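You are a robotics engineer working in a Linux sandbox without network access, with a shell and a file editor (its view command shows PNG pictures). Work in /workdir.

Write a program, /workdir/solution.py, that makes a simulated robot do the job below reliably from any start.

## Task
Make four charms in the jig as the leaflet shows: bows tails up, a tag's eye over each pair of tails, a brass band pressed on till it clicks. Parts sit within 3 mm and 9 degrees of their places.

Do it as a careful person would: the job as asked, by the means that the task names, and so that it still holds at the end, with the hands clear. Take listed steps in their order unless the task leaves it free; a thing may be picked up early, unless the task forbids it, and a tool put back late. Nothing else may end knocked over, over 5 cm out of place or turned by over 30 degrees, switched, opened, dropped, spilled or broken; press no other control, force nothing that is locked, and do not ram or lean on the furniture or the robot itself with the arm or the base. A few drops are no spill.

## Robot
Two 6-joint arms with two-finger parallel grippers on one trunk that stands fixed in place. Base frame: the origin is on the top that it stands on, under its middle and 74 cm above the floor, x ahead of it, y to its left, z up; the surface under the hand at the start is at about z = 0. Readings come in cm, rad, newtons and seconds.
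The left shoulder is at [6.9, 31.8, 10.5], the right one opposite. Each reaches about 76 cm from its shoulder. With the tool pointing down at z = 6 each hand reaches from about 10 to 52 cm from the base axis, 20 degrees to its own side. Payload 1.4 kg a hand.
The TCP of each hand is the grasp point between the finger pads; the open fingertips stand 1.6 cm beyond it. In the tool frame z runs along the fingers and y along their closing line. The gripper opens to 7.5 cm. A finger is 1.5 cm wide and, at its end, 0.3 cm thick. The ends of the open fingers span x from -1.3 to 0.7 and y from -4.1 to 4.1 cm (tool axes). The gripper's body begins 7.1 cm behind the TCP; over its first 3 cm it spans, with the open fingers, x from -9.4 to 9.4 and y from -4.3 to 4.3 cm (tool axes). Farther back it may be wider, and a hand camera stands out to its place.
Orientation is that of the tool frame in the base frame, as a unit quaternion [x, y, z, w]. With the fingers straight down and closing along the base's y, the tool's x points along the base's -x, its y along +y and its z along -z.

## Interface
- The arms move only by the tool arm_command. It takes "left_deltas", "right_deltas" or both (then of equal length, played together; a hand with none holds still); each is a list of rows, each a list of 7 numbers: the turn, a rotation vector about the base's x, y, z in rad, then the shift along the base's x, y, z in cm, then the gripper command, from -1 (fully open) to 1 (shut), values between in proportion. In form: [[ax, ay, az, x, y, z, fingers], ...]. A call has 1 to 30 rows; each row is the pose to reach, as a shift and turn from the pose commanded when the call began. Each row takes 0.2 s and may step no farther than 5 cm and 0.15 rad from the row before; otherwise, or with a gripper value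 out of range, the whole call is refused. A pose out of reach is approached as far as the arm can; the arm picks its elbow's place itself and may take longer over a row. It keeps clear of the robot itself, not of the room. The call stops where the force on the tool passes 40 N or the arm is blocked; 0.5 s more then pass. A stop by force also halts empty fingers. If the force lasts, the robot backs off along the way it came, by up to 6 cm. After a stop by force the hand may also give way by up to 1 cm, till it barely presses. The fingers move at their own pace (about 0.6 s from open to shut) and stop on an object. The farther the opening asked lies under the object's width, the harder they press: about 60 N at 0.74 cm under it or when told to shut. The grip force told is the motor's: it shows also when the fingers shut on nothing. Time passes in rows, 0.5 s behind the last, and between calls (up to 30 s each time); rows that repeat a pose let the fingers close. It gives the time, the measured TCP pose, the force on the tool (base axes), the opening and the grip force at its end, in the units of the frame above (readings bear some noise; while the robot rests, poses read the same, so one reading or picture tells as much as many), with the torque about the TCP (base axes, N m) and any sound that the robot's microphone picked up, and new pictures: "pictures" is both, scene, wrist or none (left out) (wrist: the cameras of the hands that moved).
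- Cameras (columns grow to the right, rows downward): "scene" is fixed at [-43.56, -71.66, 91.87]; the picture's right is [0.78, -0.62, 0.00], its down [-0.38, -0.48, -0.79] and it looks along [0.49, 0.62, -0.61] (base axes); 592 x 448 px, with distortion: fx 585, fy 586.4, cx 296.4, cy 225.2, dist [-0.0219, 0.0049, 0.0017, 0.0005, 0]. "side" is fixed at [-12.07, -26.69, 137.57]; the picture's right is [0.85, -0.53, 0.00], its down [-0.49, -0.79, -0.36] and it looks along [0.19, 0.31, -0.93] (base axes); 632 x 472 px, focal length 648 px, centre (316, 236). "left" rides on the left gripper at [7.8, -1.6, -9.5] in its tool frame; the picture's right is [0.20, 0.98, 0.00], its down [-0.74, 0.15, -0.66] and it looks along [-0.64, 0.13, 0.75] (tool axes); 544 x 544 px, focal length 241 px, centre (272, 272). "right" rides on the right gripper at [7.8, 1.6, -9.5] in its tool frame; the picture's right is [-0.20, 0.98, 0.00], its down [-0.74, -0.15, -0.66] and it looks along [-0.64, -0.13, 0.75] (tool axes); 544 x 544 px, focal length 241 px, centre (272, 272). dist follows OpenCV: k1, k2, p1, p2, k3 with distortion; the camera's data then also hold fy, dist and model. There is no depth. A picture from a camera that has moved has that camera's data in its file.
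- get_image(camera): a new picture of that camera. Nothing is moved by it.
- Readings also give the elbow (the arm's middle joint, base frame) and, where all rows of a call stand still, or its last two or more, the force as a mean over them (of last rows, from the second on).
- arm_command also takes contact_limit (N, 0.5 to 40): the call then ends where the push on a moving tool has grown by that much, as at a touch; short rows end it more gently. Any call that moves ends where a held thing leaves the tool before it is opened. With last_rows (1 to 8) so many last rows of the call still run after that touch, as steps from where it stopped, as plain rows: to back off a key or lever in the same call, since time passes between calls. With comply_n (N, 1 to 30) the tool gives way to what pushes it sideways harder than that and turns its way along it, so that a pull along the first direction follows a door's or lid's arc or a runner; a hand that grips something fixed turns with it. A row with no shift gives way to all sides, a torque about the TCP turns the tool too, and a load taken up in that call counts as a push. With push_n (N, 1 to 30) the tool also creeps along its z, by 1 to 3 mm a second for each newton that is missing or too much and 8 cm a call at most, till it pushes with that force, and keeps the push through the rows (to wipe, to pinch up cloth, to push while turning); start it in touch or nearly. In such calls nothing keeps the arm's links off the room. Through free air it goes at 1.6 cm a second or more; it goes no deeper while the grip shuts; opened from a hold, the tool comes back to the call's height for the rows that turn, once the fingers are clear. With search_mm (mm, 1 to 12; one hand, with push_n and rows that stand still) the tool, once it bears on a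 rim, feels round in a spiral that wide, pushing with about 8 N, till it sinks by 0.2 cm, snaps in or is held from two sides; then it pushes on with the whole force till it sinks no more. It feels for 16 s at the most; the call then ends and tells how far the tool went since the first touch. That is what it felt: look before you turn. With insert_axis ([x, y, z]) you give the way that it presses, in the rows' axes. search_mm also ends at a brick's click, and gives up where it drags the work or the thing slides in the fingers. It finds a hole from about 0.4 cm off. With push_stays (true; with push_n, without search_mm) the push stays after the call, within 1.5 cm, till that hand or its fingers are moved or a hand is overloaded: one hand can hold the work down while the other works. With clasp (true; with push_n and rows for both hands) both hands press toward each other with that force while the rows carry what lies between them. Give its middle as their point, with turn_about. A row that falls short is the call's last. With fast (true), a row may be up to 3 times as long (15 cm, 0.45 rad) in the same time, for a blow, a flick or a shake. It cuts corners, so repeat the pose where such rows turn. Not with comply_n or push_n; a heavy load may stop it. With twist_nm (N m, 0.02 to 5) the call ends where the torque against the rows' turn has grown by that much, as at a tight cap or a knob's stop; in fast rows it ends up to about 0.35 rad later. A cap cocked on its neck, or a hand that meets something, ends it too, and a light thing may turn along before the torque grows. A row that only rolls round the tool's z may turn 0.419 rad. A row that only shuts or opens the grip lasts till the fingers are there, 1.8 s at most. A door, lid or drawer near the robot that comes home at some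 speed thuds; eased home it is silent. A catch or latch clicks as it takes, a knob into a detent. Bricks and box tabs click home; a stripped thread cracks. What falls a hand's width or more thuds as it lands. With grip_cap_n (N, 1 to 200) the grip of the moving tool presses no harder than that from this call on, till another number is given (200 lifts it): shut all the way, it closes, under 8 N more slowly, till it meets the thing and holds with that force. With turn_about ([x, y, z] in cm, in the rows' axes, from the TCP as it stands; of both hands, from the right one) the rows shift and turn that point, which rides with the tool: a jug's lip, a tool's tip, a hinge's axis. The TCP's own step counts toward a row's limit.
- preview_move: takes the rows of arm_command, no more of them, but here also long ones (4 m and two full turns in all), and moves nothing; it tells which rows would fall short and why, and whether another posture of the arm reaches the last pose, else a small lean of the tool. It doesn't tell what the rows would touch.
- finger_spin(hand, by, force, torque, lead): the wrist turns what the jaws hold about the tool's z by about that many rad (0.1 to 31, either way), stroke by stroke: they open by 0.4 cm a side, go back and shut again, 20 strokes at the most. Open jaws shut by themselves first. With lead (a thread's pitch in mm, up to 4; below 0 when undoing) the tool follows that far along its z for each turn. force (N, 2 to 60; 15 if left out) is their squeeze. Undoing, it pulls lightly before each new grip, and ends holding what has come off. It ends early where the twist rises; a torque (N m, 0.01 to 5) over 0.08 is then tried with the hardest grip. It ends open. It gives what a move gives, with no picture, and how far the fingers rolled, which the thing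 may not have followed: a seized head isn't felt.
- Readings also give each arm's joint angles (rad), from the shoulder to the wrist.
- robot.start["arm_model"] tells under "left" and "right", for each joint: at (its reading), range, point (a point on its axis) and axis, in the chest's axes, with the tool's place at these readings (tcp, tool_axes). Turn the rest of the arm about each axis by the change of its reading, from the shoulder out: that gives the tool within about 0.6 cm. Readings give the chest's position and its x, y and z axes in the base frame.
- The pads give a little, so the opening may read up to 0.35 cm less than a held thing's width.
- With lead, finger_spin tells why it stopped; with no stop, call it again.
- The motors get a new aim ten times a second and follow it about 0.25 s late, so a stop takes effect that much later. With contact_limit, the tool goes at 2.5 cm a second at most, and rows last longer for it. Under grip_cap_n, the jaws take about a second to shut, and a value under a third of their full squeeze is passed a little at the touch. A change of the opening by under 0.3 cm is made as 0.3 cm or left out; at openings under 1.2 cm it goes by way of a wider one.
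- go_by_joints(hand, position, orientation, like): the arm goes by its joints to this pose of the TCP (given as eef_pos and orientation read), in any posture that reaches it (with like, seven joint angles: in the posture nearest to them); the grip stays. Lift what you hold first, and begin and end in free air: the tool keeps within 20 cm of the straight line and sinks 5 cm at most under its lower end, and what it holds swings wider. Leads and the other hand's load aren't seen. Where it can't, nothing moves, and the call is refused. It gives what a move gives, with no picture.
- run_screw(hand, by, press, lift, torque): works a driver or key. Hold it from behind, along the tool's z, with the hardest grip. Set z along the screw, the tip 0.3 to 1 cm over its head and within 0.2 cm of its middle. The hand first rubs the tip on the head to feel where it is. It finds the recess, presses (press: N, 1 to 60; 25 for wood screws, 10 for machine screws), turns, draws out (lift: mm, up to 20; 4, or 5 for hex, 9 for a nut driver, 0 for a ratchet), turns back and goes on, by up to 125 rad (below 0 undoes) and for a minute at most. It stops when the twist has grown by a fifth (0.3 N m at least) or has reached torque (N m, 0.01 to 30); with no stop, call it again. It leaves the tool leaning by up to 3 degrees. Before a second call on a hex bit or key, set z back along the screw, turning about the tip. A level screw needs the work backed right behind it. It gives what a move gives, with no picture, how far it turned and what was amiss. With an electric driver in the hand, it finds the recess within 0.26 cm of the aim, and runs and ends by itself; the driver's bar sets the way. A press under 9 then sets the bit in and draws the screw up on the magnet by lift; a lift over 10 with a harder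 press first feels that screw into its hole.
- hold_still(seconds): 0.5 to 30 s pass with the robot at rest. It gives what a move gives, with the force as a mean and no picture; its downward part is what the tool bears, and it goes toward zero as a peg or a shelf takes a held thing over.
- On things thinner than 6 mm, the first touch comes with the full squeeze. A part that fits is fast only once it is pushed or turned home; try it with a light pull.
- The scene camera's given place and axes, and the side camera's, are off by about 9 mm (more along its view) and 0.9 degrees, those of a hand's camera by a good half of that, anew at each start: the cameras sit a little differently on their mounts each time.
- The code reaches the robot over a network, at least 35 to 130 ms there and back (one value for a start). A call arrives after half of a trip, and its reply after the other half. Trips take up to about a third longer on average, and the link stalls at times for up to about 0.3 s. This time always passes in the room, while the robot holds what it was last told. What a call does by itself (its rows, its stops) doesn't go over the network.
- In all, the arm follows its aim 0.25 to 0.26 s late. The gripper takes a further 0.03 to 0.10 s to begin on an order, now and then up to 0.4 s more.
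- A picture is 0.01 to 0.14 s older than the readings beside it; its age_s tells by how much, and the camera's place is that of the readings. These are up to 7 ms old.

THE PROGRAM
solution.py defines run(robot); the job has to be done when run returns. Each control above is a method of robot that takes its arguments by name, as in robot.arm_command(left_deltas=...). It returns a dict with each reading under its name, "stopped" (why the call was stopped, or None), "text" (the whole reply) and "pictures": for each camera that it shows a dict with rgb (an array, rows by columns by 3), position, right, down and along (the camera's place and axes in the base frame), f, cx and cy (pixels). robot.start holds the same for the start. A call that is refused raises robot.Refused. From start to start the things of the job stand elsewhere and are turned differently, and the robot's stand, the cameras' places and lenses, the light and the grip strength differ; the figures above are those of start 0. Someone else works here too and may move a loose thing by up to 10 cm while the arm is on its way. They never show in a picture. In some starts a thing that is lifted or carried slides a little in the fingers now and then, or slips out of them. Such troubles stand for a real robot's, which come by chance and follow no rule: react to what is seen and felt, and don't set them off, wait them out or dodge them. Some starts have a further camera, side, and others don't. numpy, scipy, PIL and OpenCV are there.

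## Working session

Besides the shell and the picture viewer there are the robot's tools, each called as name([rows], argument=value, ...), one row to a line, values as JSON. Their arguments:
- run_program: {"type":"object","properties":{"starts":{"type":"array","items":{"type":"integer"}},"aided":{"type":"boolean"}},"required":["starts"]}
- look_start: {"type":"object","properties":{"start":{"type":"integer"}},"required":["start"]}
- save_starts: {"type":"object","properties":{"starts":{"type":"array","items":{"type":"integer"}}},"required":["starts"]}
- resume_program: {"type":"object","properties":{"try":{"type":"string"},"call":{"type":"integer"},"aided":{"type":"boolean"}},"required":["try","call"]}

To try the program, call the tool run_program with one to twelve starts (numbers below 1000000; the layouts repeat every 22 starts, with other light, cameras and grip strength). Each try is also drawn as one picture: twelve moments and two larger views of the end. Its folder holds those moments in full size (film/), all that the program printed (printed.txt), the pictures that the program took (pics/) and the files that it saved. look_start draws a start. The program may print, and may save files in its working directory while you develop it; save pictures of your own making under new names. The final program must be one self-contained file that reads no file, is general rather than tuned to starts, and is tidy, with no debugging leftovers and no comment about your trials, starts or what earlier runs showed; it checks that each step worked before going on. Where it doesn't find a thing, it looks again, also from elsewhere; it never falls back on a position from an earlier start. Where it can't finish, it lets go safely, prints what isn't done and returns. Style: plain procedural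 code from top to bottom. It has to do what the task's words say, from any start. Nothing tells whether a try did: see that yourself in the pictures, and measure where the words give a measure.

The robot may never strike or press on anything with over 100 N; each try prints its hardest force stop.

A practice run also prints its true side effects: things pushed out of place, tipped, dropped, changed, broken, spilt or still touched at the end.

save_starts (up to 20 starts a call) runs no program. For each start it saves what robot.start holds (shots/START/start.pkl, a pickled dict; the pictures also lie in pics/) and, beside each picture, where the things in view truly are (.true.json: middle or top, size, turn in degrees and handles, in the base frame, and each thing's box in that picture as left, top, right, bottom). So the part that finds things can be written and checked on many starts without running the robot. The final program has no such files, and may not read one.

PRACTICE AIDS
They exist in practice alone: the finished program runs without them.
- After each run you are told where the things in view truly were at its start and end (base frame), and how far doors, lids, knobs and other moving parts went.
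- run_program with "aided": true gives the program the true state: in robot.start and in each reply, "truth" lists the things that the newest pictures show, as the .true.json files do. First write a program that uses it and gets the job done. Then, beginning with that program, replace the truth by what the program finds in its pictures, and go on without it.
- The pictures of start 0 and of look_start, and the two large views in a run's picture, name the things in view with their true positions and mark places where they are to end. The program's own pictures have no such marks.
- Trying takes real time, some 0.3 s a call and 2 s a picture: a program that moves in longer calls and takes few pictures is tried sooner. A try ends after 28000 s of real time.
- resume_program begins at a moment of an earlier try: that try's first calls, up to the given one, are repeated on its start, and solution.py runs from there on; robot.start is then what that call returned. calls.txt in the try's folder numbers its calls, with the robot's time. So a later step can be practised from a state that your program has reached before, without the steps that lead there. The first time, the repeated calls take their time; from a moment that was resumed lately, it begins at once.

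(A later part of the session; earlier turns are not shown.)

```bash
cd /workdir && cat src/b_shapes.py src/c_see.py
```

```text
# ---------------------------------------------------------------- shapes
# A shape is a set of boxes, which hide things and must be kept clear of, and a
# table of points on its edges. A row of that table holds: the point, the edge's
# direction, its outward side, the change of colour to that side (0: any), when
# it is an outline (1: its wall faces the camera, -1: faces away, 0: always) and,
# for a point on the axis of a round rod, the rod's radius and the angle round its end.

ANY, DARKER, LIGHTER = (0, 0, 0), (-0.58, -0.58, -0.58), (0.58, 0.58, 0.58)
GREENER, REDDER = (-0.7, 0.7, 0), (0.7, -0.7, 0)
STATIONS = (9.9, 3.3, -3.3, -9.9)
POCKET_X, SADDLE_X, PLATE, SEAT, TAIL_TOP = 2.05, -1.9, 0.8, 2.6, 4.8
EYE_X = 2.05
SLOTS = [(x, y) for x in (-3.2, 3.2) for y in (3.6, -3.6)]
BERTHS = [(-3.0, y) for y in (6.6, 2.2, -2.2, -6.6)]


def box(x0, x1, y0, y1, z0, z1):
    return [[x0, y0, z0], [x1, y1, z1]]


def edge(a, b, out, colour, when=0, spacing=0.45):
    a, b = np.array(a, float), np.array(b, float)
    count = max(1, round(norm(b - a) / spacing) - 1)
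    return [[*(a + (b - a) * (k + 1) / (count + 1)), *(b - a), *out, *colour, when, 0, 0]
            for k in range(count)]


def rim(x0, x1, y0, y1, z, colour, when=0):
    corners = [(x0, y0, z), (x0, y1, z), (x1, y1, z), (x1, y0, z)]
    sides = [(-1, 0, 0), (0, 1, 0), (1, 0, 0), (0, -1, 0)]
    return [row for k in range(4) for row in edge(corners[k], corners[(k + 1) % 4], sides[k], colour, when)]


def arc(x, y, z, radius, colour, when=0, angles=range(0, 360, 30)):
    return [[x + radius * c, y + radius * s, z, -s, c, 0, c, s, 0, *colour, when, 0, 0]
            for c, s in ((np.cos(a * DEG), np.sin(a * DEG)) for a in angles)]


def rod(heights, radius, colour, angles=(0, 180)):
    return [[0, 0, z, 0, 0, 1, 0, 0, 0, *colour, 0, radius, a * DEG] for z in heights for a in angles]


def slab(x, y, height):
    return rim(-x, x, -y, y, height, GREENER, -1) + rim(-x, x, -y, y, 0, GREENER, 1)


def jig_shape():
    boxes, edges = [box(-4.25, 4.25, -15, 15, 0, PLATE)], slab(4.25, 15, PLATE)
    edges += rim(-4.055, -2.945, -5.52, 5.52, PLATE, ANY)
    for x in (-3.25, 3.25):
        for y in (-14, 14):
            boxes.append(box(x - 0.4, x + 0.4, y - 0.4, y + 0.4, PLATE, 1.02))
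            edges += arc(x, y, 1.02, 0.41, LIGHTER, -1)
    for y in STATIONS:
        x0, x1 = SADDLE_X - 0.55, SADDLE_X + 0.55
        boxes += [box(POCKET_X - 1, POCKET_X + 1, y - 2.9, y + 2.9, PLATE, 1.7),
                  box(x0, x1, y - 1.4, y + 1.4, PLATE, SEAT),
                  box(x0, x1, y - 1.4, y - 1, SEAT, 3.3), box(x0, x1, y + 1, y + 1.4, SEAT, 3.3)]
        edges += rim(POCKET_X - 1, POCKET_X + 1, y - 2.9, y + 2.9, 1.7, DARKER)
        edges += rim(x0, x1, y - 1, y + 1, SEAT, DARKER)[:3] + rim(x0, x1, y - 1, y + 1, SEAT, DARKER)[4:7]
        for side in (-1, 1):
            edges += edge((x0, y + side * 1.4, 3.3), (x1, y + side * 1.4, 3.3), (0, side, 0), DARKER, 0, 0.3)
    return boxes, edges


def holder_shape():
    edges = slab(5.2, 7.2, 1.6)
    for x, y in SLOTS:
        edges += rim(x - 0.6, x + 0.6, y - 2.5, y + 2.5, 1.6, LIGHTER, 1)
    return [box(-5.2, 5.2, -7.2, 7.2, 0, 1.6)], edges


def rest_shape():
    boxes = [box(-6.6, 6.6, -8.8, 8.8, 0, 0.8)] + [box(x - 0.3, x + 0.3, -8.3, 8.3, 0.8, 1.8) for x in (-4.8, -1.3)]
    return boxes, slab(6.6, 8.8, 0.8)


def leaflet_shape():
    edges = edge((0, -21, 0), (0, 21, 0), (-1, 0, 0), GREENER, 0, 1.0)
    for side in (-1, 1):
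        edges += edge((0, side * 21, 0), (5.8, side * 21, 8), (0, side, 0), GREENER, 0, 0.6)
    return [box(z * 0.72, 19.5, -21, 21, z, z + 2) for z in range(0, 26, 2)], edges


def bow_shape():
    edges = rod(np.arange(2.3, 3.8, 0.2), 0.2, GREENER) + rod([3.8], 0.2, GREENER, (60, 90, 120))
    edges += rod(np.arange(0.9, 1.7, 0.2), 0.36, REDDER)
    return [box(-0.4, 0.4, -2.3, 2.3, 0, 1.8), box(-0.22, 0.22, -0.22, 0.22, 1.8, 4.0)], edges


def tag_shape():
    edges = arc(EYE_X, 0, 0.3, 0.27, REDDER, 0, range(0, 360, 45))
    for z, when in ((0, 1), (0.3, -1)):
        for side in (-1, 1):
            edges += edge((-1.8, side * 0.9, z), (1.8, side * 0.9, z), (0, side, 0), GREENER, when, 0.3)
            edges += arc(side * 1.7, 0, z, 0.9, GREENER, when, np.arange(-75, 76, 15) + 90 - side * 90)
    return [box(-2.4, 2.4, -0.8, 0.8, 0, 0.3)], edges


def band_shape():
    edges = arc(0, 0, 0.9, 0.6, (0, -0.5, 0.5), 0, range(0, 360, 15)) + arc(0, 0, 0.9, 0.27, LIGHTER)
    return [box(-0.5, 0.5, -0.5, 0.5, 0, 0.9)], edges


SHAPES = {kind: tuple(np.array(rows, float) for rows in make())
          for kind, make in (('jig', jig_shape), ('holder', holder_shape), ('rest', rest_shape),
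                             ('leaflet', leaflet_shape), ('bow', bow_shape), ('tag', tag_shape),
                             ('band', band_shape))}

# Corners of the two fingers of the right hand, y counted outward from the pad; the left hand is its mirror image.
FINGERS = np.array([
    [[0.54, 0.027, 1.547], [0.615, 0.276, 1.556], [0.66, 0.76, -1.265], [0.702, 2.366, -5.161],
     [-0.675, -0.025, 1.327], [-3.902, 0.129, -2.667]],
    [[0.522, 0.026, 1.545], [0.601, 0.286, 1.553], [0.609, 0.768, -1.171], [0.597, 2.441, -5.167],
     [-0.608, -0.028, 1.404], [-4.061, 0.138, -2.484]]])
TIP = 1.55


def finger_edges(hand, gap):
    rows = []
    for corners, side, inner_gap in zip(FINGERS, (-SIDE[hand], SIDE[hand]), (4.8, 0.8)):
        c = (corners + [0, gap / 2, 0]) * [1, side, 1]
        rows += edge(c[0], c[1], (0, 0, 1), ANY, 0, 0.08)
        rows += edge(c[1], c[2], (0, side, 0), ANY, 0, 0.22) + edge(c[2], c[3], (0, side, 0), ANY, 0, 0.3)
        if gap > inner_gap:
            rows += edge(c[0], c[4], (0, -side, 0), ANY, 0, 0.25) + edge(c[4], c[5], (0, -side, 0), ANY, 0, 0.35)
    return np.array(rows)


# ---------------------------------------------------------------- pictures

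def view_of(hand, picture):
    """A picture with the arm's readings and its maps of colour."""
    rgb = picture['rgb'].astype(np.float32)
    soft = cv2.GaussianBlur(rgb, (0, 0), 0.8)
    total = soft.sum(2) + 15
    return dict(hand=hand, rgb=rgb, q=arms[hand]['q'], gap=arms[hand]['gap'], f=picture['f'],
                centre=np.array([picture['cx'], picture['cy']]) - 0.5, light=total / 3,
                red=(soft[..., 0] - soft[..., 1]) / total, yellow=(soft[..., 1] - soft[..., 2]) / total)


def colour_mask(view, colour):
    red, yellow = view['red'], view['yellow']
    if colour == 'green':
        return (red < -0.2) & (yellow > 0.04)
    if colour == 'grey':
        return (abs(red) < 0.1) & (abs(yellow) < 0.05) & (view['light'] > 45)
    if colour == 'wood':
        return (red > 0.02) & (red + 2 * yellow > 0.17)
    if colour == 'brass':
        return (red > -0.05) & (yellow > 0.18)
    return red > 0.3


def pixels(view, points):
    return points[..., :2] / np.maximum(points[..., 2:], 0.5) * view['f'] + view['centre']


def tool_pose(hand, q=None):
    """Where the tool truly is, as far as the filter knows."""
    arm = arms[hand]
    return forward(hand, (arm['q'] if q is None else q) + arm['bias'] + arm['play'])


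def pose_of(name):
    thing = things[name]
    return tool_pose(thing['hand']) @ thing['pose'] if thing['hand'] else thing['pose']


def camera_pose(view):
    return tool_pose(view['hand'], view['q']) @ arms[view['hand']]['mount']


def corners_of(boxes):
    return np.array([[b[i, 0], b[j, 1], b[k, 2]] for b in boxes for i in (0, 1) for j in (0, 1) for k in (0, 1)])


def gripper_mask(view):
    """True where the hand's own fingers and body fill the picture."""
    if 'mask' not in view:
        finger = np.array([[0.7, -0.05, 1.62], [0.7, 0.36, 1.62], [-0.75, -0.05, 1.55], [0.7, 2.6, -5.2],
                           [0.7, -0.05, -6.5], [-4.1, -0.05, -2.4], [-7, 0, -7], [-7, 3, -7], [0.7, 2.6, -6.5]])
        hulls = [(finger + [0, view['gap'] / 2, 0]) * [1, side, 1] for side in (-1, 1)]
        hulls.append(corners_of(np.array([box(-9, 1, -6, 6, -14, -6)])))
        mask = np.zeros(view['light'].shape, np.uint8)
        for hull in hulls:
            uv = pixels(view, apply(inv(arms[view['hand']]['mount']), hull))
            cv2.fillConvexPoly(mask, cv2.convexHull(np.rint(uv).astype(np.int32)), 1)
        view['mask'] = cv2.dilate(mask, np.ones((3, 3))) > 0
    return view['mask']


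def in_sight(view, uv):
    at = np.rint(uv).astype(int)
    inside = ((at >= 4) & (at < np.array(view['light'].shape[::-1]) - 4)).all(-1)
    at = at * inside[..., None]
    return inside & ~gripper_mask(view)[at[..., 1], at[..., 0]]


def behind(points, eye, boxes):
    """True for the points that one of the boxes hides from the eye."""
    ray = (eye - points)[:, None] + 1e-9
    a = (boxes[:, 0] + 0.03 - points[:, None]) / ray
    b = (boxes[:, 1] - 0.03 - points[:, None]) / ray
    enter, leave = np.minimum(a, b).max(2), np.maximum(a, b).min(2)
    return ((enter < leave) & (enter > 0) & (enter < 1)).any(1)


def outline(view, edges, X):
    """Of edges at pose X before the camera: the points on view, their outward normals in the picture, their colours."""
    point, along, out, colour = (edges[:, k:k + 3].copy() for k in (0, 3, 6, 9))
    when, radius, angle = edges[:, 12:].T
    ray = inv(X)[:3, 3] - point
    ray /= norm(ray, axis=1)[:, None]
    r = radius > 0
    across = np.cross(along[r], ray[r])
    across /= norm(across, axis=1)[:, None] + 1e-9
    out[r] = np.cos(angle[r, None]) * across + np.sin(angle[r, None]) * np.cross(ray[r], across)
    along[r] = np.cross(ray[r], out[r])
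    point += radius[:, None] * out
    uv = pixels(view, apply(X, point))
    normal = (pixels(view, apply(X, point + 1e-3 * along)) - uv)[:, ::-1] * [1, -1]
    normal *= np.sign(((pixels(view, apply(X, point + 1e-3 * out)) - uv) * normal).sum(1))[:, None]
    normal /= norm(normal, axis=1)[:, None] + 1e-12
    shown = (when * (ray * out).sum(1) >= 0) & (apply(X, point)[:, 2] > 2)
    return point[shown], normal[shown], colour[shown]


def nearest_steps(view, uv, normal, colour, reach):
    """Along each normal, the offset and the strength of the best step in colour."""
    s = np.arange(-reach - 2.5, reach + 2.6, 0.5)
    profile = 0
    for k in (-1, 0, 1):
        at = (uv[:, None] + normal[:, None] * s[:, None] + k * (normal[:, ::-1] * [1, -1])[:, None]).astype(np.float32)
        profile = profile + cv2.remap(view['rgb'], at[..., 0], at[..., 1], cv2.INTER_LINEAR, None, cv2.BORDER_REPLICATE) / 3
    taps = (-0.06, -0.25, -0.5, -0.48, 0, 0.48, 0.5, 0.25, 0.06)
    slope = sum(tap * profile[:, k:len(s) - 8 + k] for k, tap in enumerate(taps))
    s = s[4:-4]
    step = np.where(colour.any(1)[:, None], np.einsum('nsc,nc->ns', slope, colour), norm(slope, axis=2))
    peak = (step[:, 1:-1] >= step[:, :-2]) & (step[:, 1:-1] > step[:, 2:])
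    k = np.argmax(peak * step[:, 1:-1] * np.exp(-0.5 * (s[1:-1] / reach) ** 2), 1) + 1
    n = np.arange(len(uv))
    a, b, c = step[n, k - 1], step[n, k], step[n, k + 1]
    return s[k] + np.clip(0.25 * (a - c) / np.minimum(a - 2 * b + c, -1e-6), -0.5, 0.5), b * peak[n, k - 1]


def fit_edges(sights, X0, prior, start, reaches):
    """Moves a shape from pose X0 (before the camera) until its edges meet those in the pictures.

    sights lists (view, edges, test for points that can be seen). Gives the move, its
    covariance, the number of points on view and the share of them that met an edge.
    """
    move, stiffness = np.array(start, float), inv(prior)
    for reach in reaches:
        X = X0 @ to_pose(move)
        found, count = [], 0
        for view, edges, visible in sights:
            point, normal, colour = outline(view, edges, X)
            keep = visible(point, X)
            if keep.sum() < 6:
                return move, prior, 0, 0.0
            point, normal, colour = point[keep], normal[keep], colour[keep]
            uv = pixels(view, apply(X, point))
            offset, strength = nearest_steps(view, uv, normal, colour, reach)
            found.append(np.c_[point, normal, uv + normal * offset[:, None]][strength > 6])
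            count += len(point)
        point, normal, target = np.split(np.vstack(found), [3, 5], axis=1)
        noise = max(0.25, reach / 10) ** 2 * (1 + len(point) / 20)
        for width in np.array([1, 0.5, 0.25, 0.2, 0.2]) * max(reach, 2.5):
            X = X0 @ to_pose(move)
            seen = apply(X, point)
            miss = ((target - pixels(view, seen)) * normal).sum(1)
            pull = np.c_[normal, -(normal * seen[:, :2]).sum(1) / seen[:, 2]] * view['f'] / seen[:, 2:]
            J = np.c_[np.cross(point, pull @ X[:3, :3]), pull @ X0[:3, :3]]
            weighted = J.T / (1 + (miss / width) ** 2) / noise
            covariance = inv(weighted @ J + stiffness)
            move = move + covariance @ (weighted @ miss - stiffness @ move)
    return move, covariance, count, (abs(miss) < 1).sum() / count


def calibrate_mount(hand, views):
    """Finds the camera's true place on the hand from the outlines of the fingers."""
    X0 = inv(arms[hand]['mount'])
    axis = np.arange(-1.5, 1.51, 0.1)
    shifts = np.stack(np.meshgrid(axis, axis, axis), -1).reshape(-1, 3)
    image = np.mean([cv2.GaussianBlur(np.sqrt(view['rgb']), (0, 0), 1.5) for view in views], 0)
    du, dv = cv2.Sobel(image, -1, 1, 0), cv2.Sobel(image, -1, 0, 1)
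    score = 0
    for point, normal, _ in zip(*outline(views[0], finger_edges(hand, views[0]['gap']), X0)):
        u, v = np.clip(np.rint(pixels(views[0], apply(X0, point + shifts))), 0, len(image) - 1).astype(int).T
        score = score + np.minimum(norm(du[v, u] * normal[0] + dv[v, u] * normal[1], axis=1), 3)
    sights = [(view, finger_edges(hand, view['gap']), lambda point, X: np.ones(len(point), bool)) for view in views]
    prior = np.diag([0.02] * 3 + [1.0] * 3) ** 2
    move, _, _, share = fit_edges(sights, X0, prior, np.r_[0, 0, 0, shifts[score.argmax()]], (6, 3, 2))
    arms[hand]['mount'] = inv(X0 @ to_pose(move))
    return share


# ---------------------------------------------------------------- the filter
# Its state has six numbers for each thing (a small move of it) and two sets of six for
# each arm: the joints' lasting bias, and their play, which fades as the arm moves on.

BIAS = np.array([0.01, 0.03, 0.03, 0.04, 0.04, 0.04])
PLAY = np.array([0.003, 0.004, 0.005, 0.006, 0.004, 0.004])
ON_TABLE = (0.001, 0.001, 0.2, 4.0, 4.0, 0.01)
FIT_ERROR = (0.002, 0.002, 0.002, 0.01, 0.01, 0.01)


def slot(key):
    if key not in world['slots']:
        world['slots'].append(key)
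        world['cov'] = np.pad(world['cov'], (0, 6))
    k = 6 * world['slots'].index(key)
    return slice(k, k + 6)


def set_spread(key, spread):
    s = slot(key)
    world['cov'][s, :] = world['cov'][:, s] = 0
    world['cov'][s, s] = np.diag(np.square(spread))


def set_thing(name, pose, spread, hand=None):
    things[name] = dict(things.get(name, {}), kind=name.split()[0], pose=pose, hand=hand)
    set_spread(name, spread)


def fade_play(hand, q):
    arm, s = arms[hand], slot((hand, 'play'))
    keep = 0.97 * np.exp(-norm(q - arm['q_seen']) / 0.4) if (q != arm['q_seen']).any() else 1.0
    world['cov'][s, :] *= keep
    world['cov'][:, s] *= keep
    world['cov'][s, s] += np.diag(PLAY ** 2 * (1 - keep ** 2))
    arm.update(play=arm['play'] * keep, q_seen=q)


def align(view, name, start=None, reaches=(8, 4, 2), least=0.55, gate=60):
    """Matches a thing in a picture, beginning at pose start if given; if it fits, the filter learns from it."""
    hand, thing = view['hand'], things[name]
    fade_play(hand, view['q'])
    camera = camera_pose(view)
    pose = pose_of(name)
    H = np.zeros((6, len(world['cov'])))
    H[:, slot(name)] = np.eye(6)
    if not thing['hand']:
        tool = tool_pose(hand, view['q'])
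        J = [to_vector(inv(pose) @ tool @ inv(tool_pose(hand, view['q'] + 1e-5 * e)) @ pose) / 1e-5 for e in np.eye(6)]
        H[:, slot((hand, 'bias'))] = H[:, slot((hand, 'play'))] = np.transpose(J)
    prior = H @ world['cov'] @ H.T + np.diag(np.square(FIT_ERROR))
    blockers = [(inv(pose_of(other)) @ pose, SHAPES[things[other]['kind']][0]) for other in things
                if other == name or norm(pose_of(other)[:3, 3] - pose[:3, 3]) < 20]

    def visible(point, X):
        keep = in_sight(view, pixels(view, apply(X, point)))
        for T, boxes in blockers:
            keep &= ~behind(apply(T, point), apply(T, inv(X)[:3, 3]), boxes)
        return keep

    first = np.zeros(6) if start is None else to_vector(inv(pose) @ start)
    move, covariance, count, share = fit_edges([(view, SHAPES[thing['kind']][1], visible)],
                                               inv(camera) @ pose, prior, first, reaches)
    surprise = move @ inv(prior) @ move
    trace('align', name, count, round(share, 2), round(surprise, 1), move, np.sqrt(np.diag(covariance)))
    if count < 0.15 * len(SHAPES[thing['kind']][1]) or share < least or surprise > gate:
        return False
    gain = world['cov'] @ H.T @ inv(prior)
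    change = gain @ move
    world['cov'] -= gain @ (prior - covariance) @ gain.T
    for key in world['slots']:
        if key in things:
            things[key]['pose'] = things[key]['pose'] @ to_pose(change[slot(key)])
        elif key[0] in HANDS:
            arms[key[0]][key[1]] = arms[key[0]][key[1]] + change[slot(key)]
    return True


# ---------------------------------------------------------------- the table from above

CELL = 0.5
GRID = np.stack(np.meshgrid(np.arange(-10, 80, CELL), np.arange(-95, 95, CELL), indexing='ij'), -1)


def top_map(views, colour, height):
    """Per cell of the table: 1 where the views show that colour, -1 where another, 0 where unseen."""
    votes, weights = 0, 0
    points = np.dstack([GRID, np.full(GRID.shape[:2], height)])
    for view in views:
        camera = camera_pose(view)
        seen = apply(inv(camera), points)
        uv = pixels(view, seen).astype(np.float32)
        steepness = (camera[2, 3] - height) / norm(seen, axis=2)
        weight = in_sight(view, uv) * (seen[..., 2] > 2) * (steepness > 0.3) * steepness ** 2
        mask = colour_mask(view, colour).astype(np.float32)
        votes = votes + weight * (2 * cv2.remap(mask, uv[..., 0], uv[..., 1], cv2.INTER_LINEAR) - 1)
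        weights = weights + weight
    return (votes / (weights + 0.01)).astype(np.float32)


def plan_view(x, y):
    return [(-x - 1.5, x + 1.5, -y - 1.5, y + 1.5, -1), (-x, x, -y, y, 1)]


# Per fixture: its colour, the height at which that is looked for, and the patches that do (1) and don't (-1) have it.
LOOKS = {'jig': ('grey', 1.0, plan_view(4.25, 15)),
         'holder': ('wood', 1.2, plan_view(5.4, 7.4)),
         'rest': ('wood', 0.7, plan_view(6.6, 8.8)),
         'leaflet': ('grey', 0.0, [(-2.5, 5, -26, 26, -1), (0, 12, -21, 21, 1)])}


def best_match(views, name):
    """The score (up to 1) and the pose of the place on the table that looks most like a fixture."""
    colour, height, patches = LOOKS[name]
    image = top_map(views, colour, height)
    axis = np.arange(-28, 28.1, CELL)
    offsets = np.stack(np.meshgrid(axis, axis, [0], indexing='ij'), -1)[:, :, 0]
    best = (-1, EYE)
    for yaw in np.arange(-90, 90, 4) * DEG:
        x, y, _ = apply(turn('z', -yaw), offsets).transpose(2, 0, 1)
        kernel = np.zeros(x.shape, np.float32)
        for x0, x1, y0, y1, sign in patches:
            kernel[(x >= x0) & (x <= x1) & (y >= y0) & (y <= y1)] = sign
        kernel /= 2 * np.where(kernel > 0, (kernel > 0).sum(), (kernel < 0).sum())
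        score = cv2.filter2D(image, -1, kernel, borderType=cv2.BORDER_CONSTANT)
        cell = np.unravel_index(score.argmax(), score.shape)
        if score[cell] > best[0]:
            best = (score[cell], shift(*GRID[cell]) @ turn('z', yaw))
    return best


def begin(robot):
    world.clear(), arms.clear(), things.clear()
    world.update(robot=robot, slots=[], cov=np.zeros((0, 0)))
    arms.update({hand: dict(grip=-1.0, bias=np.zeros(6), play=np.zeros(6)) for hand in HANDS})
    take_readings(robot.start)
    for hand, arm in arms.items():
        picture = robot.start['pictures'][hand]
        camera = shift(*picture['position'])
        camera[:3, :3] = Rotation.from_matrix(np.transpose([picture[k] for k in ('right', 'down', 'along')])).as_matrix()
        arm.update(aim=arm['read'], mount=inv(arm['read']) @ camera, q_seen=arm['q'])
        set_spread((hand, 'bias'), BIAS)
        set_spread((hand, 'play'), PLAY)
```

```bash
cd /workdir && cat src/d_plan.py src/e_find.py
```

```text
# ---------------------------------------------------------------- keeping clear

# Balls (x, y, z, radius) that fill a finger, y counted from its pad, and the rest of the hand.
FINGER_BALLS = np.array([(x, r, z, r) for z, r, xs in (
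    (1.4, 0.16, (-0.5, -0.15, 0.15, 0.45)), (1.0, 0.2, (-0.8, -0.4, 0, 0.42)), (0.5, 0.24, (-1.2, -0.65, -0.1, 0.4)),
    (-0.2, 0.32, (-1.7, -1, -0.3, 0.35)), (-1.3, 0.45, (-2.5, -1.2, 0.2)), (-3, 0.9, (-3.6, -1.8, 0)),
    (-5.2, 1.4, (-5.2, -2.8, -0.5))) for x in xs])
BODY_BALLS = np.array([(x, y, -9.3, 2.8) for x in (-7, -4.4, -1.5) for y in (-2.6, 2.6)]
                      + [(-4.4, 0, -13, 4.2), (-4.4, 0, -16.6, 4.2)])
STAND = np.array([box(-6, 5.5, -5.5, 5.5, 0, 10), box(-30, 3, -3, 3, 0, 70)], float)
BASE_PLATE = np.array([box(-4.5, 4.5, -10.5, 10.5, 0, 0.3)], float)


def balls(hand, q, gap):
    """Balls (x, y, z, radius) that fill the hand, and those that fill the arm."""
    shoulder, elbow, end, tool = links(hand, q)
    fingers = [(FINGER_BALLS + [0, gap / 2, 0, 0]) * [1, side, 1, 1] for side in (-1, 1)]
    camera = [(7.8, -1.6 * SIDE[hand], -10.3, 2.7), (3.5, -SIDE[hand], -12, 1.6)]
    on_hand = np.vstack([*fingers, BODY_BALLS, camera])
    on_hand[:, :3] = apply(tool, on_hand[:, :3])
    on_arm = [(*base_of(hand)[:2], 4.5, 4.3)] + [(*apply(shoulder, (0, 0, z)), 4.2) for z in (0, 6, 12, 18)]
    on_arm += [(*elbow[:3, 3], 5.5)] + [(*apply(elbow @ turn('y', BEND), (-6, 0, z)), 4) for z in (2, 9, 16)]
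    on_arm += [(*end[:3, 3], 4.5), (*apply(end @ turn('y', q[3] + BEND), (-7, 0, DROP)), 4.2)]
    return on_hand, np.array(on_arm)


def gap_to_boxes(spheres, pose, boxes):
    centres = apply(inv(pose), spheres[:, :3])[:, None]
    outside = np.maximum(boxes[:, 0] - centres, centres - boxes[:, 1])
    distance = norm(np.maximum(outside, 0), axis=2) + np.minimum(outside.max(2), 0)
    return distance.min(1) - spheres[:, 3]


def gap_between(a, b):
    return (norm(a[:, None, :3] - b[:, :3], axis=2) - a[:, 3:] - b[:, 3]).min()


def other(hand):
    return HANDS[hand == 'left']


def clearance(hand, q, gap, ignore=(), with_other=False):
    """The least room, in cm, round the arm at these joint angles; below 0 if it can't be there."""
    spare = min((q - LIMITS[:, 0]).min(), (LIMITS[:, 1] - q).min(), q[2] - BEND - 0.25) - 0.05
    if spare < 0:
        return spare - 1
    on_hand, on_arm = balls(hand, q, gap)
    moving = np.vstack([on_hand, on_arm[3:]])
    room = [(moving[:, 2] - moving[:, 3]).min(), gap_to_boxes(moving, EYE, STAND).min() - 0.5,
            gap_between(on_hand, on_arm[:5]) - 0.5,
            world['left edge'] + 2.5 - (moving[:, 1] + moving[:, 3]).max()]
    room += [gap_to_boxes(on_hand, shift(*base_of(h)[:2]), BASE_PLATE).min() for h in HANDS]
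    for name, thing in things.items():
        if name == 'leaflet':
            room.append(gap_to_boxes(moving, thing['pose'], SHAPES[name][0]).min() - 0.7)
        elif not thing['hand'] and name not in ignore and norm(thing['pose'][:3, 3] - on_hand[0, :3]) < 30:
            room.append(gap_to_boxes(on_hand, thing['pose'], SHAPES[thing['kind']][0]).min())
    if with_other:
        room.append(gap_between(moving, np.vstack(balls(other(hand), arms[other(hand)]['q'], 7.5)[::-1])) - 2)
    else:
        room.append(gap_between(moving, np.array([(*base_of(other(hand)), 7.0)])))
    return min(room)


def route(hand, goal):
    """Joint angles to pass through on the way to goal, or None."""
    arm = arms[hand]
    start = joints(hand, tool_pose(hand))
    gap = max(arm['gap'], (1 - arm['grip']) * 3.76)
    need = min(1.0, clearance(hand, start, gap, (), True) - 0.3, clearance(hand, goal, gap, (), True) - 0.3)
    lowest = min(forward(hand, start)[2, 3], forward(hand, goal)[2, 3], 10) - 0.7

    def free(a, b):
        return all(forward(hand, q)[2, 3] > lowest and clearance(hand, q, gap, (), True) > need
                   for q in np.linspace(a, b, int(abs(a - b).max() / 0.07) + 3)[1:])

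    vias = [polar(hand, swing * DEG, radius, height, lean * DEG) for swing in range(-100, 101, 20)
            for radius, height, lean in ((16, 15, 0), (24, 16, 10), (32, 16, 20))]
    vias.sort(key=lambda q: norm(q - start) + norm(q - goal))
    drawn_in = [[polar(hand, q[0], radius, 15) for q in (start, goal)] for radius in (24, 16)]
    for stops in [[]] + [[q] for q in vias[:12]] + drawn_in:
        if all(free(a, b) for a, b in zip([start, *stops], [*stops, goal])):
            return [*stops, goal]
    return None


def travel(hand, goal, **options):
    """Takes the tool through free air to a pose; False if there is no way or it is stopped."""
    arm = arms[hand]
    stops = route(hand, joints(hand, goal))
    trace('travel', hand, goal[:3, 3], stops and len(stops))
    if stops is None:
        return False
    pace = 0.8 if any(thing['hand'] == hand for thing in things.values()) else 1.0
    return not play({hand: joint_path(hand, [q - arm['bias'] for q in stops], pace)}, **options)['stopped']


def park(hand):
    """Draws the arm in and turns it as far from the other one as the room allows."""
    for swing in (70, 50, 30, 15, 0):
        q = polar(hand, swing * DEG * SIDE[hand], 17, 15)
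        if clearance(hand, q, 7.5) > 1.5:
            return norm(q - arms[hand]['q']) < 0.2 or travel(hand, forward(hand, q))
    return False


# ---------------------------------------------------------------- grasps

WIDTH = {'bow': 0.42, 'tag': 1.8, 'band': 1.2}          # between the pads
TIP_HEIGHT = {'bow': 2.2, 'tag': -0.3, 'band': 0.22}    # of the fingertips over the part's underside
PAD_HEIGHT = {'bow': 2.9, 'tag': 0.15, 'band': 0.6}     # of the middle of the hold
HEIGHT = {'bow': 4.0, 'tag': 0.3, 'band': 1.0}


def seat_of(kind, station):
    """Where a part belongs, in the jig's frame."""
    x, z = {'bow': (POCKET_X, PLATE), 'tag': (POCKET_X - EYE_X, SEAT), 'band': (POCKET_X, SEAT + 0.3)}[kind]
    return shift(x, STATIONS[station], z)


def hold(kind, yaw, lean):
    """The tool's pose in the part's frame."""
    rise = PAD_HEIGHT[kind] - TIP_HEIGHT[kind] - 0.6 * abs(np.sin(lean))
    return shift(z=PAD_HEIGHT[kind]) @ downward(yaw, lean) @ shift(z=rise / np.cos(lean) - TIP)


def above(T):
    """The pose from which the tool goes down to T."""
    rise = max(4.0, 10.5 - T[2, 3])
    return shift(*(-0.6 * rise * T[:2, 2]), rise) @ T


def strain(hand, T, gap, ignore):
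    """How awkward it is to work at a pose; infinite if the arm can't."""
    q = joints(hand, T)
    room = clearance(hand, q, gap, ignore)
    if room < 0.03 or clearance(hand, joints(hand, above(T)), gap, ignore) < 0.8:
        return np.inf
    spare = np.r_[q - LIMITS[:, 0], LIMITS[:, 1] - q]
    return 0.1 / (room + 0.03) + np.maximum(0.35 - spare, 0).sum() * 4 + max(1.1 - q[2], 0) * 3 + 0.1 * abs(q[5])


def plan_transfer(name, station, hands=HANDS):
    """The best (cost, hand, hold, turn of the part in its seat) for taking a part to its seat."""
    kind = things[name]['kind']
    seat = pose_of('jig') @ seat_of(kind, station)
    yaws = (0, 180) if kind == 'tag' else range(0, 360, 15)
    turns = {'bow': (0, 180), 'tag': (0,), 'band': range(0, 360, 15)}[kind]
    neighbours = [f'{k} {station}' for k in ('bow', 'tag')] + [name]
    best = (np.inf, None, None, None)
    for lean in np.array([0, 10, -10, 20, -20, 30, -30, 40]) * DEG:
        for hand in hands:
            if 3 * abs(lean) > best[0]:
                return best
            at_seat = {yaw: strain(hand, seat @ hold(kind, yaw * DEG, lean), WIDTH[kind] + 0.7, neighbours)
                       + 0.6 * (1 - np.cos(yaw * DEG)) for yaw in yaws}
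            for yaw in yaws if np.isfinite(min(at_seat.values())) else ():
                G = hold(kind, yaw * DEG, lean)
                spin = min(turns, key=lambda t: at_seat[(yaw + t) % 360])
                cost = 3 * abs(lean) + at_seat[(yaw + spin) % 360]
                if cost < best[0]:
                    cost += strain(hand, pose_of(name) @ G, WIDTH[kind] + 1.0, [name])
                    best = min(best, (cost, hand, G, spin * DEG), key=lambda option: option[0])
    return best


# ---------------------------------------------------------------- finding things

FIXTURES = ('jig', 'holder', 'rest')


def floor_at(point, reach=0.0):
    """The height of the table, or of a fixture, at or near this point."""
    top = 0.0
    for name in FIXTURES:
        if name in things:
            boxes = SHAPES[name][0]
            xy = apply(inv(pose_of(name)), point)[:2]
            near = norm(np.maximum(np.maximum(boxes[:, 0, :2] - xy, xy - boxes[:, 1, :2]), 0), axis=1) <= reach
            top = max([top, *boxes[near, 1, 2]])
    return top


def on_ray(view, uv, height):
    camera = camera_pose(view)
    ray = camera[:3, :3] @ [*((uv - view['centre']) / view['f']), 1]
    return camera[:3, 3] + ray * (height - camera[2, 3]) / min(ray[2], -1e-3)


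def in_work_area(point, eye):
    leaflet = inv(pose_of('leaflet'))
    hidden = behind(apply(leaflet, [point]), apply(leaflet, eye), SHAPES['leaflet'][0])[0]
    inside = gap_to_boxes(np.array([[*point, 0]]), pose_of('leaflet'), SHAPES['leaflet'][0])[0] < 0.3
    return world['right edge'] < point[1] < world['left edge'] and -8 < point[0] < 62 and not hidden and not inside


def spot_bands(view):
    """The places (of their undersides) and the distances of the bands that a picture shows."""
    mask = cv2.morphologyEx((colour_mask(view, 'brass') & ~gripper_mask(view)).astype(np.uint8),
                            cv2.MORPH_CLOSE, np.ones((5, 5)))
    _, _, stats, _ = cv2.connectedComponentsWithStats(mask)
    eye = camera_pose(view)[:3, 3]
    spots = []
    for left, top, width, height, area in stats[1:]:
        uv = np.array([left + (width - 1) / 2, top + (height - 1) / 2])
        for level in (0, PLATE, 1.6):
            point = on_ray(view, uv, level + 0.85)
            if floor_at(point, 0.4) < level + 0.15:
                break
        distance = norm(point - eye)
        size = np.sqrt(area) * apply(inv(camera_pose(view)), point)[2] / view['f']
        if 0.55 < size < 1.7 and distance < 60 and in_work_area(point, eye):
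            spots.append((np.r_[point[:2], level], distance))
    return spots


def find_edges_of_table(views):
    green = top_map(views, 'green', 0.0)[(GRID[:, 0, 0] > 0) & (GRID[:, 0, 0] < 65)]
    across = GRID[0, (green > 0.3).sum(0) * CELL > 4, 1]
    world['left edge'], world['right edge'] = across.max(), across.min()


def look_round(swings):
    """Takes pictures with each arm turned by these angles toward its own side."""
    views = []
    for swing in swings:
        for radius, height, lean in ((20, 16, 0), (25, 20, 16 * DEG)):
            for hand in HANDS:
                q = polar(hand, swing * DEG * SIDE[hand], radius, height, lean)
                if clearance(hand, q, 7.5, (), True) > 1.5 and travel(hand, forward(hand, q), pictures='wrist'):
                    views.append(view_of(hand, world['reply']['pictures'][hand]))
    return views


def first_survey():
    """Draws both arms in and looks ahead and inward, where the arms have room at any stand."""
    play({hand: joint_path(hand, [polar(hand, arms[hand]['q'][0], 20, 16)]) for hand in HANDS})
    near, far = (20, 16, 0), (25, 20, 16 * DEG)
    views = []
    for left, right in (((0, far), (0, far)), ((0, near), (35, far)), ((0, near), (65, near)), ((-35, far), (0, near)),
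                        ((-65, near), (0, near))):
        goals = {hand: polar(hand, swing * DEG, *ring) for hand, (swing, ring) in zip(HANDS, (left, right))}
        moves = {hand: joint_path(hand, [q]) for hand, q in goals.items() if norm(q - arms[hand]['q']) > 0.1}
        reply = play(moves, pictures='wrist')
        views += [view_of(hand, reply['pictures'][hand]) for hand in moves]
    return views


def find_jig(views):
    matches = sorted([(*best_match([view], 'jig'), view) for view in views], key=lambda match: -match[0])
    seen_by = set()
    for score, pose, view in matches:
        if not seen_by:
            set_thing('jig', pose, ON_TABLE)
        if score > 0.4 and align(view, 'jig', best_match([view], 'jig')[1], (16, 8, 4, 2), 0.7):
            seen_by.add(view['hand'])
    if not seen_by:
        del things['jig']
    return seen_by


def find_fixture(views, name):
    score, pose = best_match(views, name)
    trace('fixture', name, score, pose[:2, 3])
    if score > 0.62:
        set_thing(name, pose, (0.001, 0.001, 0.06, 1, 1, 0.01))
        if sum(align(view, name, None, (10, 5, 2), 0.7) for view in views):
            return True
        del things[name]
    return False


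def find_bands(views):
    groups = []
    for point, distance in sorted([spot for view in views for spot in spot_bands(view)], key=lambda spot: spot[1]):
        for group in groups:
            if norm(group[0][:2] - point[:2]) < 0.8 + distance / 40:
                group.append(point)
                break
        else:
            groups.append([point])
    trace('bands', [(g[0].round(1), len(g)) for g in groups])
    for k, group in enumerate(groups):
        set_thing(f'band found{k}', shift(*group[0]), (0.001, 0.001, 0.001, 0.6, 0.6, 0.01))


def survey():
    views = first_survey()
    for hand in HANDS:
        share = calibrate_mount(hand, [view for view in views if view['hand'] == hand])
        trace('mount', hand, share)
    if not find_jig(views) or not find_fixture(views, 'leaflet'):
        return False
    find_edges_of_table(views)
    park('left')
    views += look_round([45])
    find_edges_of_table(views)
    trace('edges', world['left edge'], world['right edge'])
    find_fixture(views, 'holder'), find_fixture(views, 'rest')
    for k, (x, y) in enumerate(SLOTS):
        set_thing(f'bow slot{k}', pose_of('holder') @ shift(x, y, 0.8), (0.02, 0.02, 0.03, 0.3, 0.3, 0.01))
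    for k, (x, y) in enumerate(BERTHS):
        set_thing(f'tag berth{k}', pose_of('rest') @ shift(x, y, 1.8), (0.002, 0.002, 0.05, 0.3, 0.3, 0.01))
    find_bands(views)
    return True
```

```bash
cd /workdir && cat x2.py dev.py lib.py lg.py t2.py
```

```text
def trace(*a):
    print(world.get('n'), *a)
np.set_printoptions(precision=3, suppress=True, linewidth=200)


def observe(hand, names):
    view = view_of(hand, world['reply']['pictures'][hand])
    for name in FIXTURES:
        if norm(pose_of(name)[:2, 3] - tool_pose(hand)[:2, 3]) < 30:
            align(view, name)
    return view, [align(view, name, None, (6, 3, 2)) for name in names]


def nudge(hand, goal, **options):
    arm = arms[hand]
    q = joints(hand, arm['aim']) + joints(hand, goal) - joints(hand, tool_pose(hand))
    return play({hand: line_path(hand, forward(hand, q), options.pop('step', 2.0))}, **options)


def servo(hand, goal_of, names, tolerance, tries=5):
    for _ in range(tries):
        nudge(hand, goal_of(), pictures='wrist')
        observe(hand, names)
        miss = goal_of()[:3, 3] - tool_pose(hand)[:3, 3]
        trace('miss', miss, to_vector(inv(tool_pose(hand)) @ goal_of())[:3], arms[hand]['force'])
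        if norm(miss[:2]) < tolerance and abs(miss[2]) < 0.15:
            return True
    return False


def status(hand, tag):
    r = world['reply']
    trace(tag, 'tool', tool_pose(hand)[:3, 3], 'aim-read', (arms[hand]['aim'] - arms[hand]['read'])[:3, 3], 'F', arms[hand]['force'], 'gap', arms[hand]['gap'], r[hand + '_finger_force'], r['stopped'],
          [l for l in r['text'].split('\n') if not l.startswith(('left_', 'right_', 'chest', 'time', 'pictures', 'left j', 'right j'))])


def transfer(kind, station):
    options = [(plan_transfer(n, station), n) for n in things if things[n]['kind'] == kind and not n.split()[1].isdigit()]
    (cost, hand, G, spin), name = min(options, key=lambda o: o[0][0])
    trace('PLAN', name, cost, hand, G[:3, 2], spin)
    arm = arms[hand]
    park(other(hand))
    arm['grip'] = grip_for(WIDTH[kind] + 1.6)
    travel(hand, above(pose_of(name) @ G), pictures='wrist')
    view, _ = observe(hand, [])
    if kind == 'band':
        p = min(spot_bands(view), key=lambda s: norm(s[0] - pose_of(name)[:3, 3]))[0]
        set_thing(name, shift(*p), (0.001, 0.001, 0.001, 0.3, 0.3, 0.01))
    align(view, name)
    servo(hand, lambda: shift(z=1.5) @ pose_of(name) @ G, [name], 0.15)
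    servo(hand, lambda: pose_of(name) @ G, [name], 0.08, 3)
    before = inv(tool_pose(hand)) @ pose_of(name)
    arm['grip'] = 1.0
    play({hand: [arm['aim']]}, pictures='wrist'); status(hand, 'closed')
    observe(hand, [])
    set_thing(name, inv(tool_pose(hand)) @ pose_of(name), (0.02, 0.02, 0.03, 0.08, 0.08, 0.03), hand)
    observe(hand, [name])
    trace('in hand', to_vector(G @ things[name]['pose']))
    nudge(hand, shift(z=2) @ tool_pose(hand), step=0.7, pictures='wrist'); observe(hand, [name]); status(hand, 'lifted')
    nudge(hand, above(tool_pose(hand)))
    below = f'bow {station}'
    def seat(z=0):
        S = pose_of('jig') @ seat_of(kind, station)
        if kind != 'bow':
            S[:2, 3] += pose_of(below)[:2, 3] - (pose_of('jig') @ seat_of('bow', station))[:2, 3]
        return shift(z=z) @ S @ turn('z', spin) @ inv(things[name]['pose'])
    names = [name] + ([] if kind == 'bow' else [below])
    travel(hand, above(seat()), pictures='wrist'); observe(hand, names)
    trace('in hand', to_vector(G @ things[name]['pose']))
    clear = {'bow': 0.9, 'tag': 2.2, 'band': 1.9}[kind]
    servo(hand, lambda: seat(clear + 1.0), names, 0.15, 2)
    servo(hand, lambda: seat(clear + 0.25), names, 0.06)
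    for z in {'bow': (0.5, 0), 'tag': (1.6, 0.8, 0), 'band': (1.4, 0.8, 0.4, 0.0)}[kind]:
        nudge(hand, seat(z), step=0.4, pictures='wrist'); observe(hand, [name]); status(hand, 'down %.1f' % z)
        trace('left', seat()[:3, 3] - tool_pose(hand)[:3, 3], 'in hand', to_vector(G @ things[name]['pose']))
    if kind == 'band':
        for k in range(8):
            play({hand: line_path(hand, shift(z=-0.4) @ arm['aim'], 0.2)}, pictures='wrist'); observe(hand, []); status(hand, 'press')
            trace('left', seat()[:3, 3] - tool_pose(hand)[:3, 3])
            if 'click' in world['reply']['text'] or world['reply']['stopped']: break
        play({hand: line_path(hand, arm['read'], 0.4)}); status(hand, 'eased')
    arm['grip'] = grip_for(WIDTH[kind] + 0.9)
    play({hand: [arm['aim']]}, pictures='wrist'); status(hand, 'opened')
    del things[name]
    name = f'{kind} {station}'
    set_thing(name, pose_of('jig') @ seat_of(kind, station) @ turn('z', spin), (0.02, 0.02, 0.03, 0.2, 0.2, 0.01))
    observe(hand, [name])
    nudge(hand, shift(z=2.5) @ tool_pose(hand), step=1.0, pictures='wrist'); observe(hand, [name])
    nudge(hand, above(tool_pose(hand)), pictures='wrist'); observe(hand, [name])
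    trace('RESULT', name, to_vector(inv(pose_of('jig') @ seat_of(kind, station)) @ pose_of(name)))


def run(robot):
    begin(robot)
    survey()
    for kind in ('bow', 'tag', 'band'):
        transfer(kind, 0)
    play({'left': [arms['left']['aim']]}, pictures='both')


# ---- development recorder
import pickle as _pickle, time as _time, traceback as _tb
_run = run
class _Rec:
    def __init__(s, robot):
        s._r = robot; s.start = robot.start; s.Refused = robot.Refused; s.log = []; s._put('start', {}, robot.start)
    def _put(s, name, kw, r):
        d = dict(r)
        d['pictures'] = {k: {a: (cv2.imencode('.png', b[..., ::-1], [cv2.IMWRITE_PNG_COMPRESSION, 1])[1].tobytes() if a == 'rgb' else b) for a, b in p.items()} for k, p in (r.get('pictures') or {}).items()}
        s.log.append((name, kw, d))
    def __getattr__(s, name):
        f = getattr(s._r, name)
        def g(**kw):
            r = f(**kw); s._put(name, kw, r); world['n'] = len(s.log) - 1; return r
        return g
def run(robot):
    rec = _Rec(robot); t0 = _time.time()
    try: _run(rec)
    except Exception: print(_tb.format_exc())
    print('calls', len(rec.log), 'pics', sum(len(d['pictures']) for _, _, d in rec.log), 'real', round(_time.time() - t0), 'cpu', round(_time.process_time()))
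    _pickle.dump(rec.log, open('log.pkl', 'wb'))
from lg import *
from geo import zoom
from montage import montage
import glob as _g, types
VERB=[True]
def trace(*a):
    if VERB[0]: print(*a)
for _f in sorted(_g.glob('/workdir/src/*.py')): exec(compile(open(_f).read(),_f,'exec'))
def views_from(L,ks,hands=HANDS):
    out=[]
    for k in ks:
        r=dec(L[k][2])
        if 'time' in r: take_readings(r)
        for h in hands:
            if h in r['pictures']: v=view_of(h,r['pictures'][h]); v['k']=k; out.append(v)
    return out
def start_from(L): begin(types.SimpleNamespace(start=dec(L[0][2])))
def overlay(view,names,win=(0,0,544,400),s=2,mask=False):
    im=zoom(np.clip(255*(view['rgb']/255)**.8,0,255).astype(np.uint8),*win,s,0)
    for n in names:
        X=inv(camera_pose(view))@pose_of(n); P,N,C=outline(view,SHAPES[things[n]['kind']][1],X)
        if not len(P): continue
        keep=in_sight(view,pixels(view,apply(X,P)))&~behind(P,inv(X)[:3,3],SHAPES[things[n]['kind']][0])
        for u in pixels(view,apply(X,P[keep])): cv2.circle(im,tuple(((u+.5-win[:2])*s*4).astype(int)),5,(255,255,0) if things[n]['kind'] in('bow','tag','band') else (255,0,255),-1,cv2.LINE_AA,2)
    if mask:
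        cs,_=cv2.findContours(gripper_mask(view).astype(np.uint8),cv2.RETR_LIST,cv2.CHAIN_APPROX_NONE)
        for c in cs: cv2.polylines(im,[((c+.5-win[:2])*s).astype(np.int32)],True,(0,255,255))
    return im
def xyy(T): return np.r_[T[:3,3],np.degrees(np.arctan2(T[1,0],T[0,0]))]
import pickle,cv2,numpy as np,glob
def dec(r):
    r=dict(r); r['pictures']={k:{**p,'rgb':np.ascontiguousarray(cv2.imdecode(np.frombuffer(p['rgb'],np.uint8),1)[...,::-1])} for k,p in r['pictures'].items()}; return r
def load(d):
    return pickle.load(open(f'runs/{d}/log.pkl','rb'))
np.set_printoptions(precision=3,suppress=True,linewidth=180)
from lib import *
import sys,time
VERB[0]=False
for s in eval(sys.argv[1]):
    t0=time.time(); L=load(f'007_start{s}'); start_from(L)
    V=views_from(L,range(2,10))
    sh=[calibrate_mount(h,[v for v in V if v['hand']==h]) for h in HANDS]
    W=[v for v in V if (v['hand']=='left')==(v['k']<6)]
    find_jig(W); find_fixture(V,'leaflet'); find_edges_of_table(W); e=(world['left edge'],world['right edge']); find_edges_of_table(V); find_fixture(V,'holder'); find_fixture(V,'rest')
    print(s,e,world['left edge'],world['right edge'])
    VERB[0]=True; find_bands(V); VERB[0]=False
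    tr={(t['name'],tuple(t['centre'])) for k in range(11) for t in L[k][2].get('truth',[])}
    print('   ',[c for n,c in tr if n=='brass crimp band'])
    for k, (x, y) in enumerate(SLOTS): set_thing(f'bow slot{k}', pose_of('holder') @ shift(x, y, 0.8), (0.02, 0.02, 0.03, 0.3, 0.3, 0.01))
    for k, (x, y) in enumerate(BERTHS): set_thing(f'tag berth{k}', pose_of('rest') @ shift(x, y, 1.8), (0.002, 0.002, 0.05, 0.3, 0.3, 0.01))
    if len(sys.argv)>2:
      for kind in ('bow','tag','band'):
        t0=time.time()
        for st in range(4):
            o=[plan_transfer(n,st) for n in things if things[n]['kind']==kind]
            print('   ',kind,st,[('%.1f %s %d'%(c,h[0],np.degrees(np.arcsin(-G[2,0]))) if h else '-') for c,h,G,sp in o])
        print(time.time()-t0)
```

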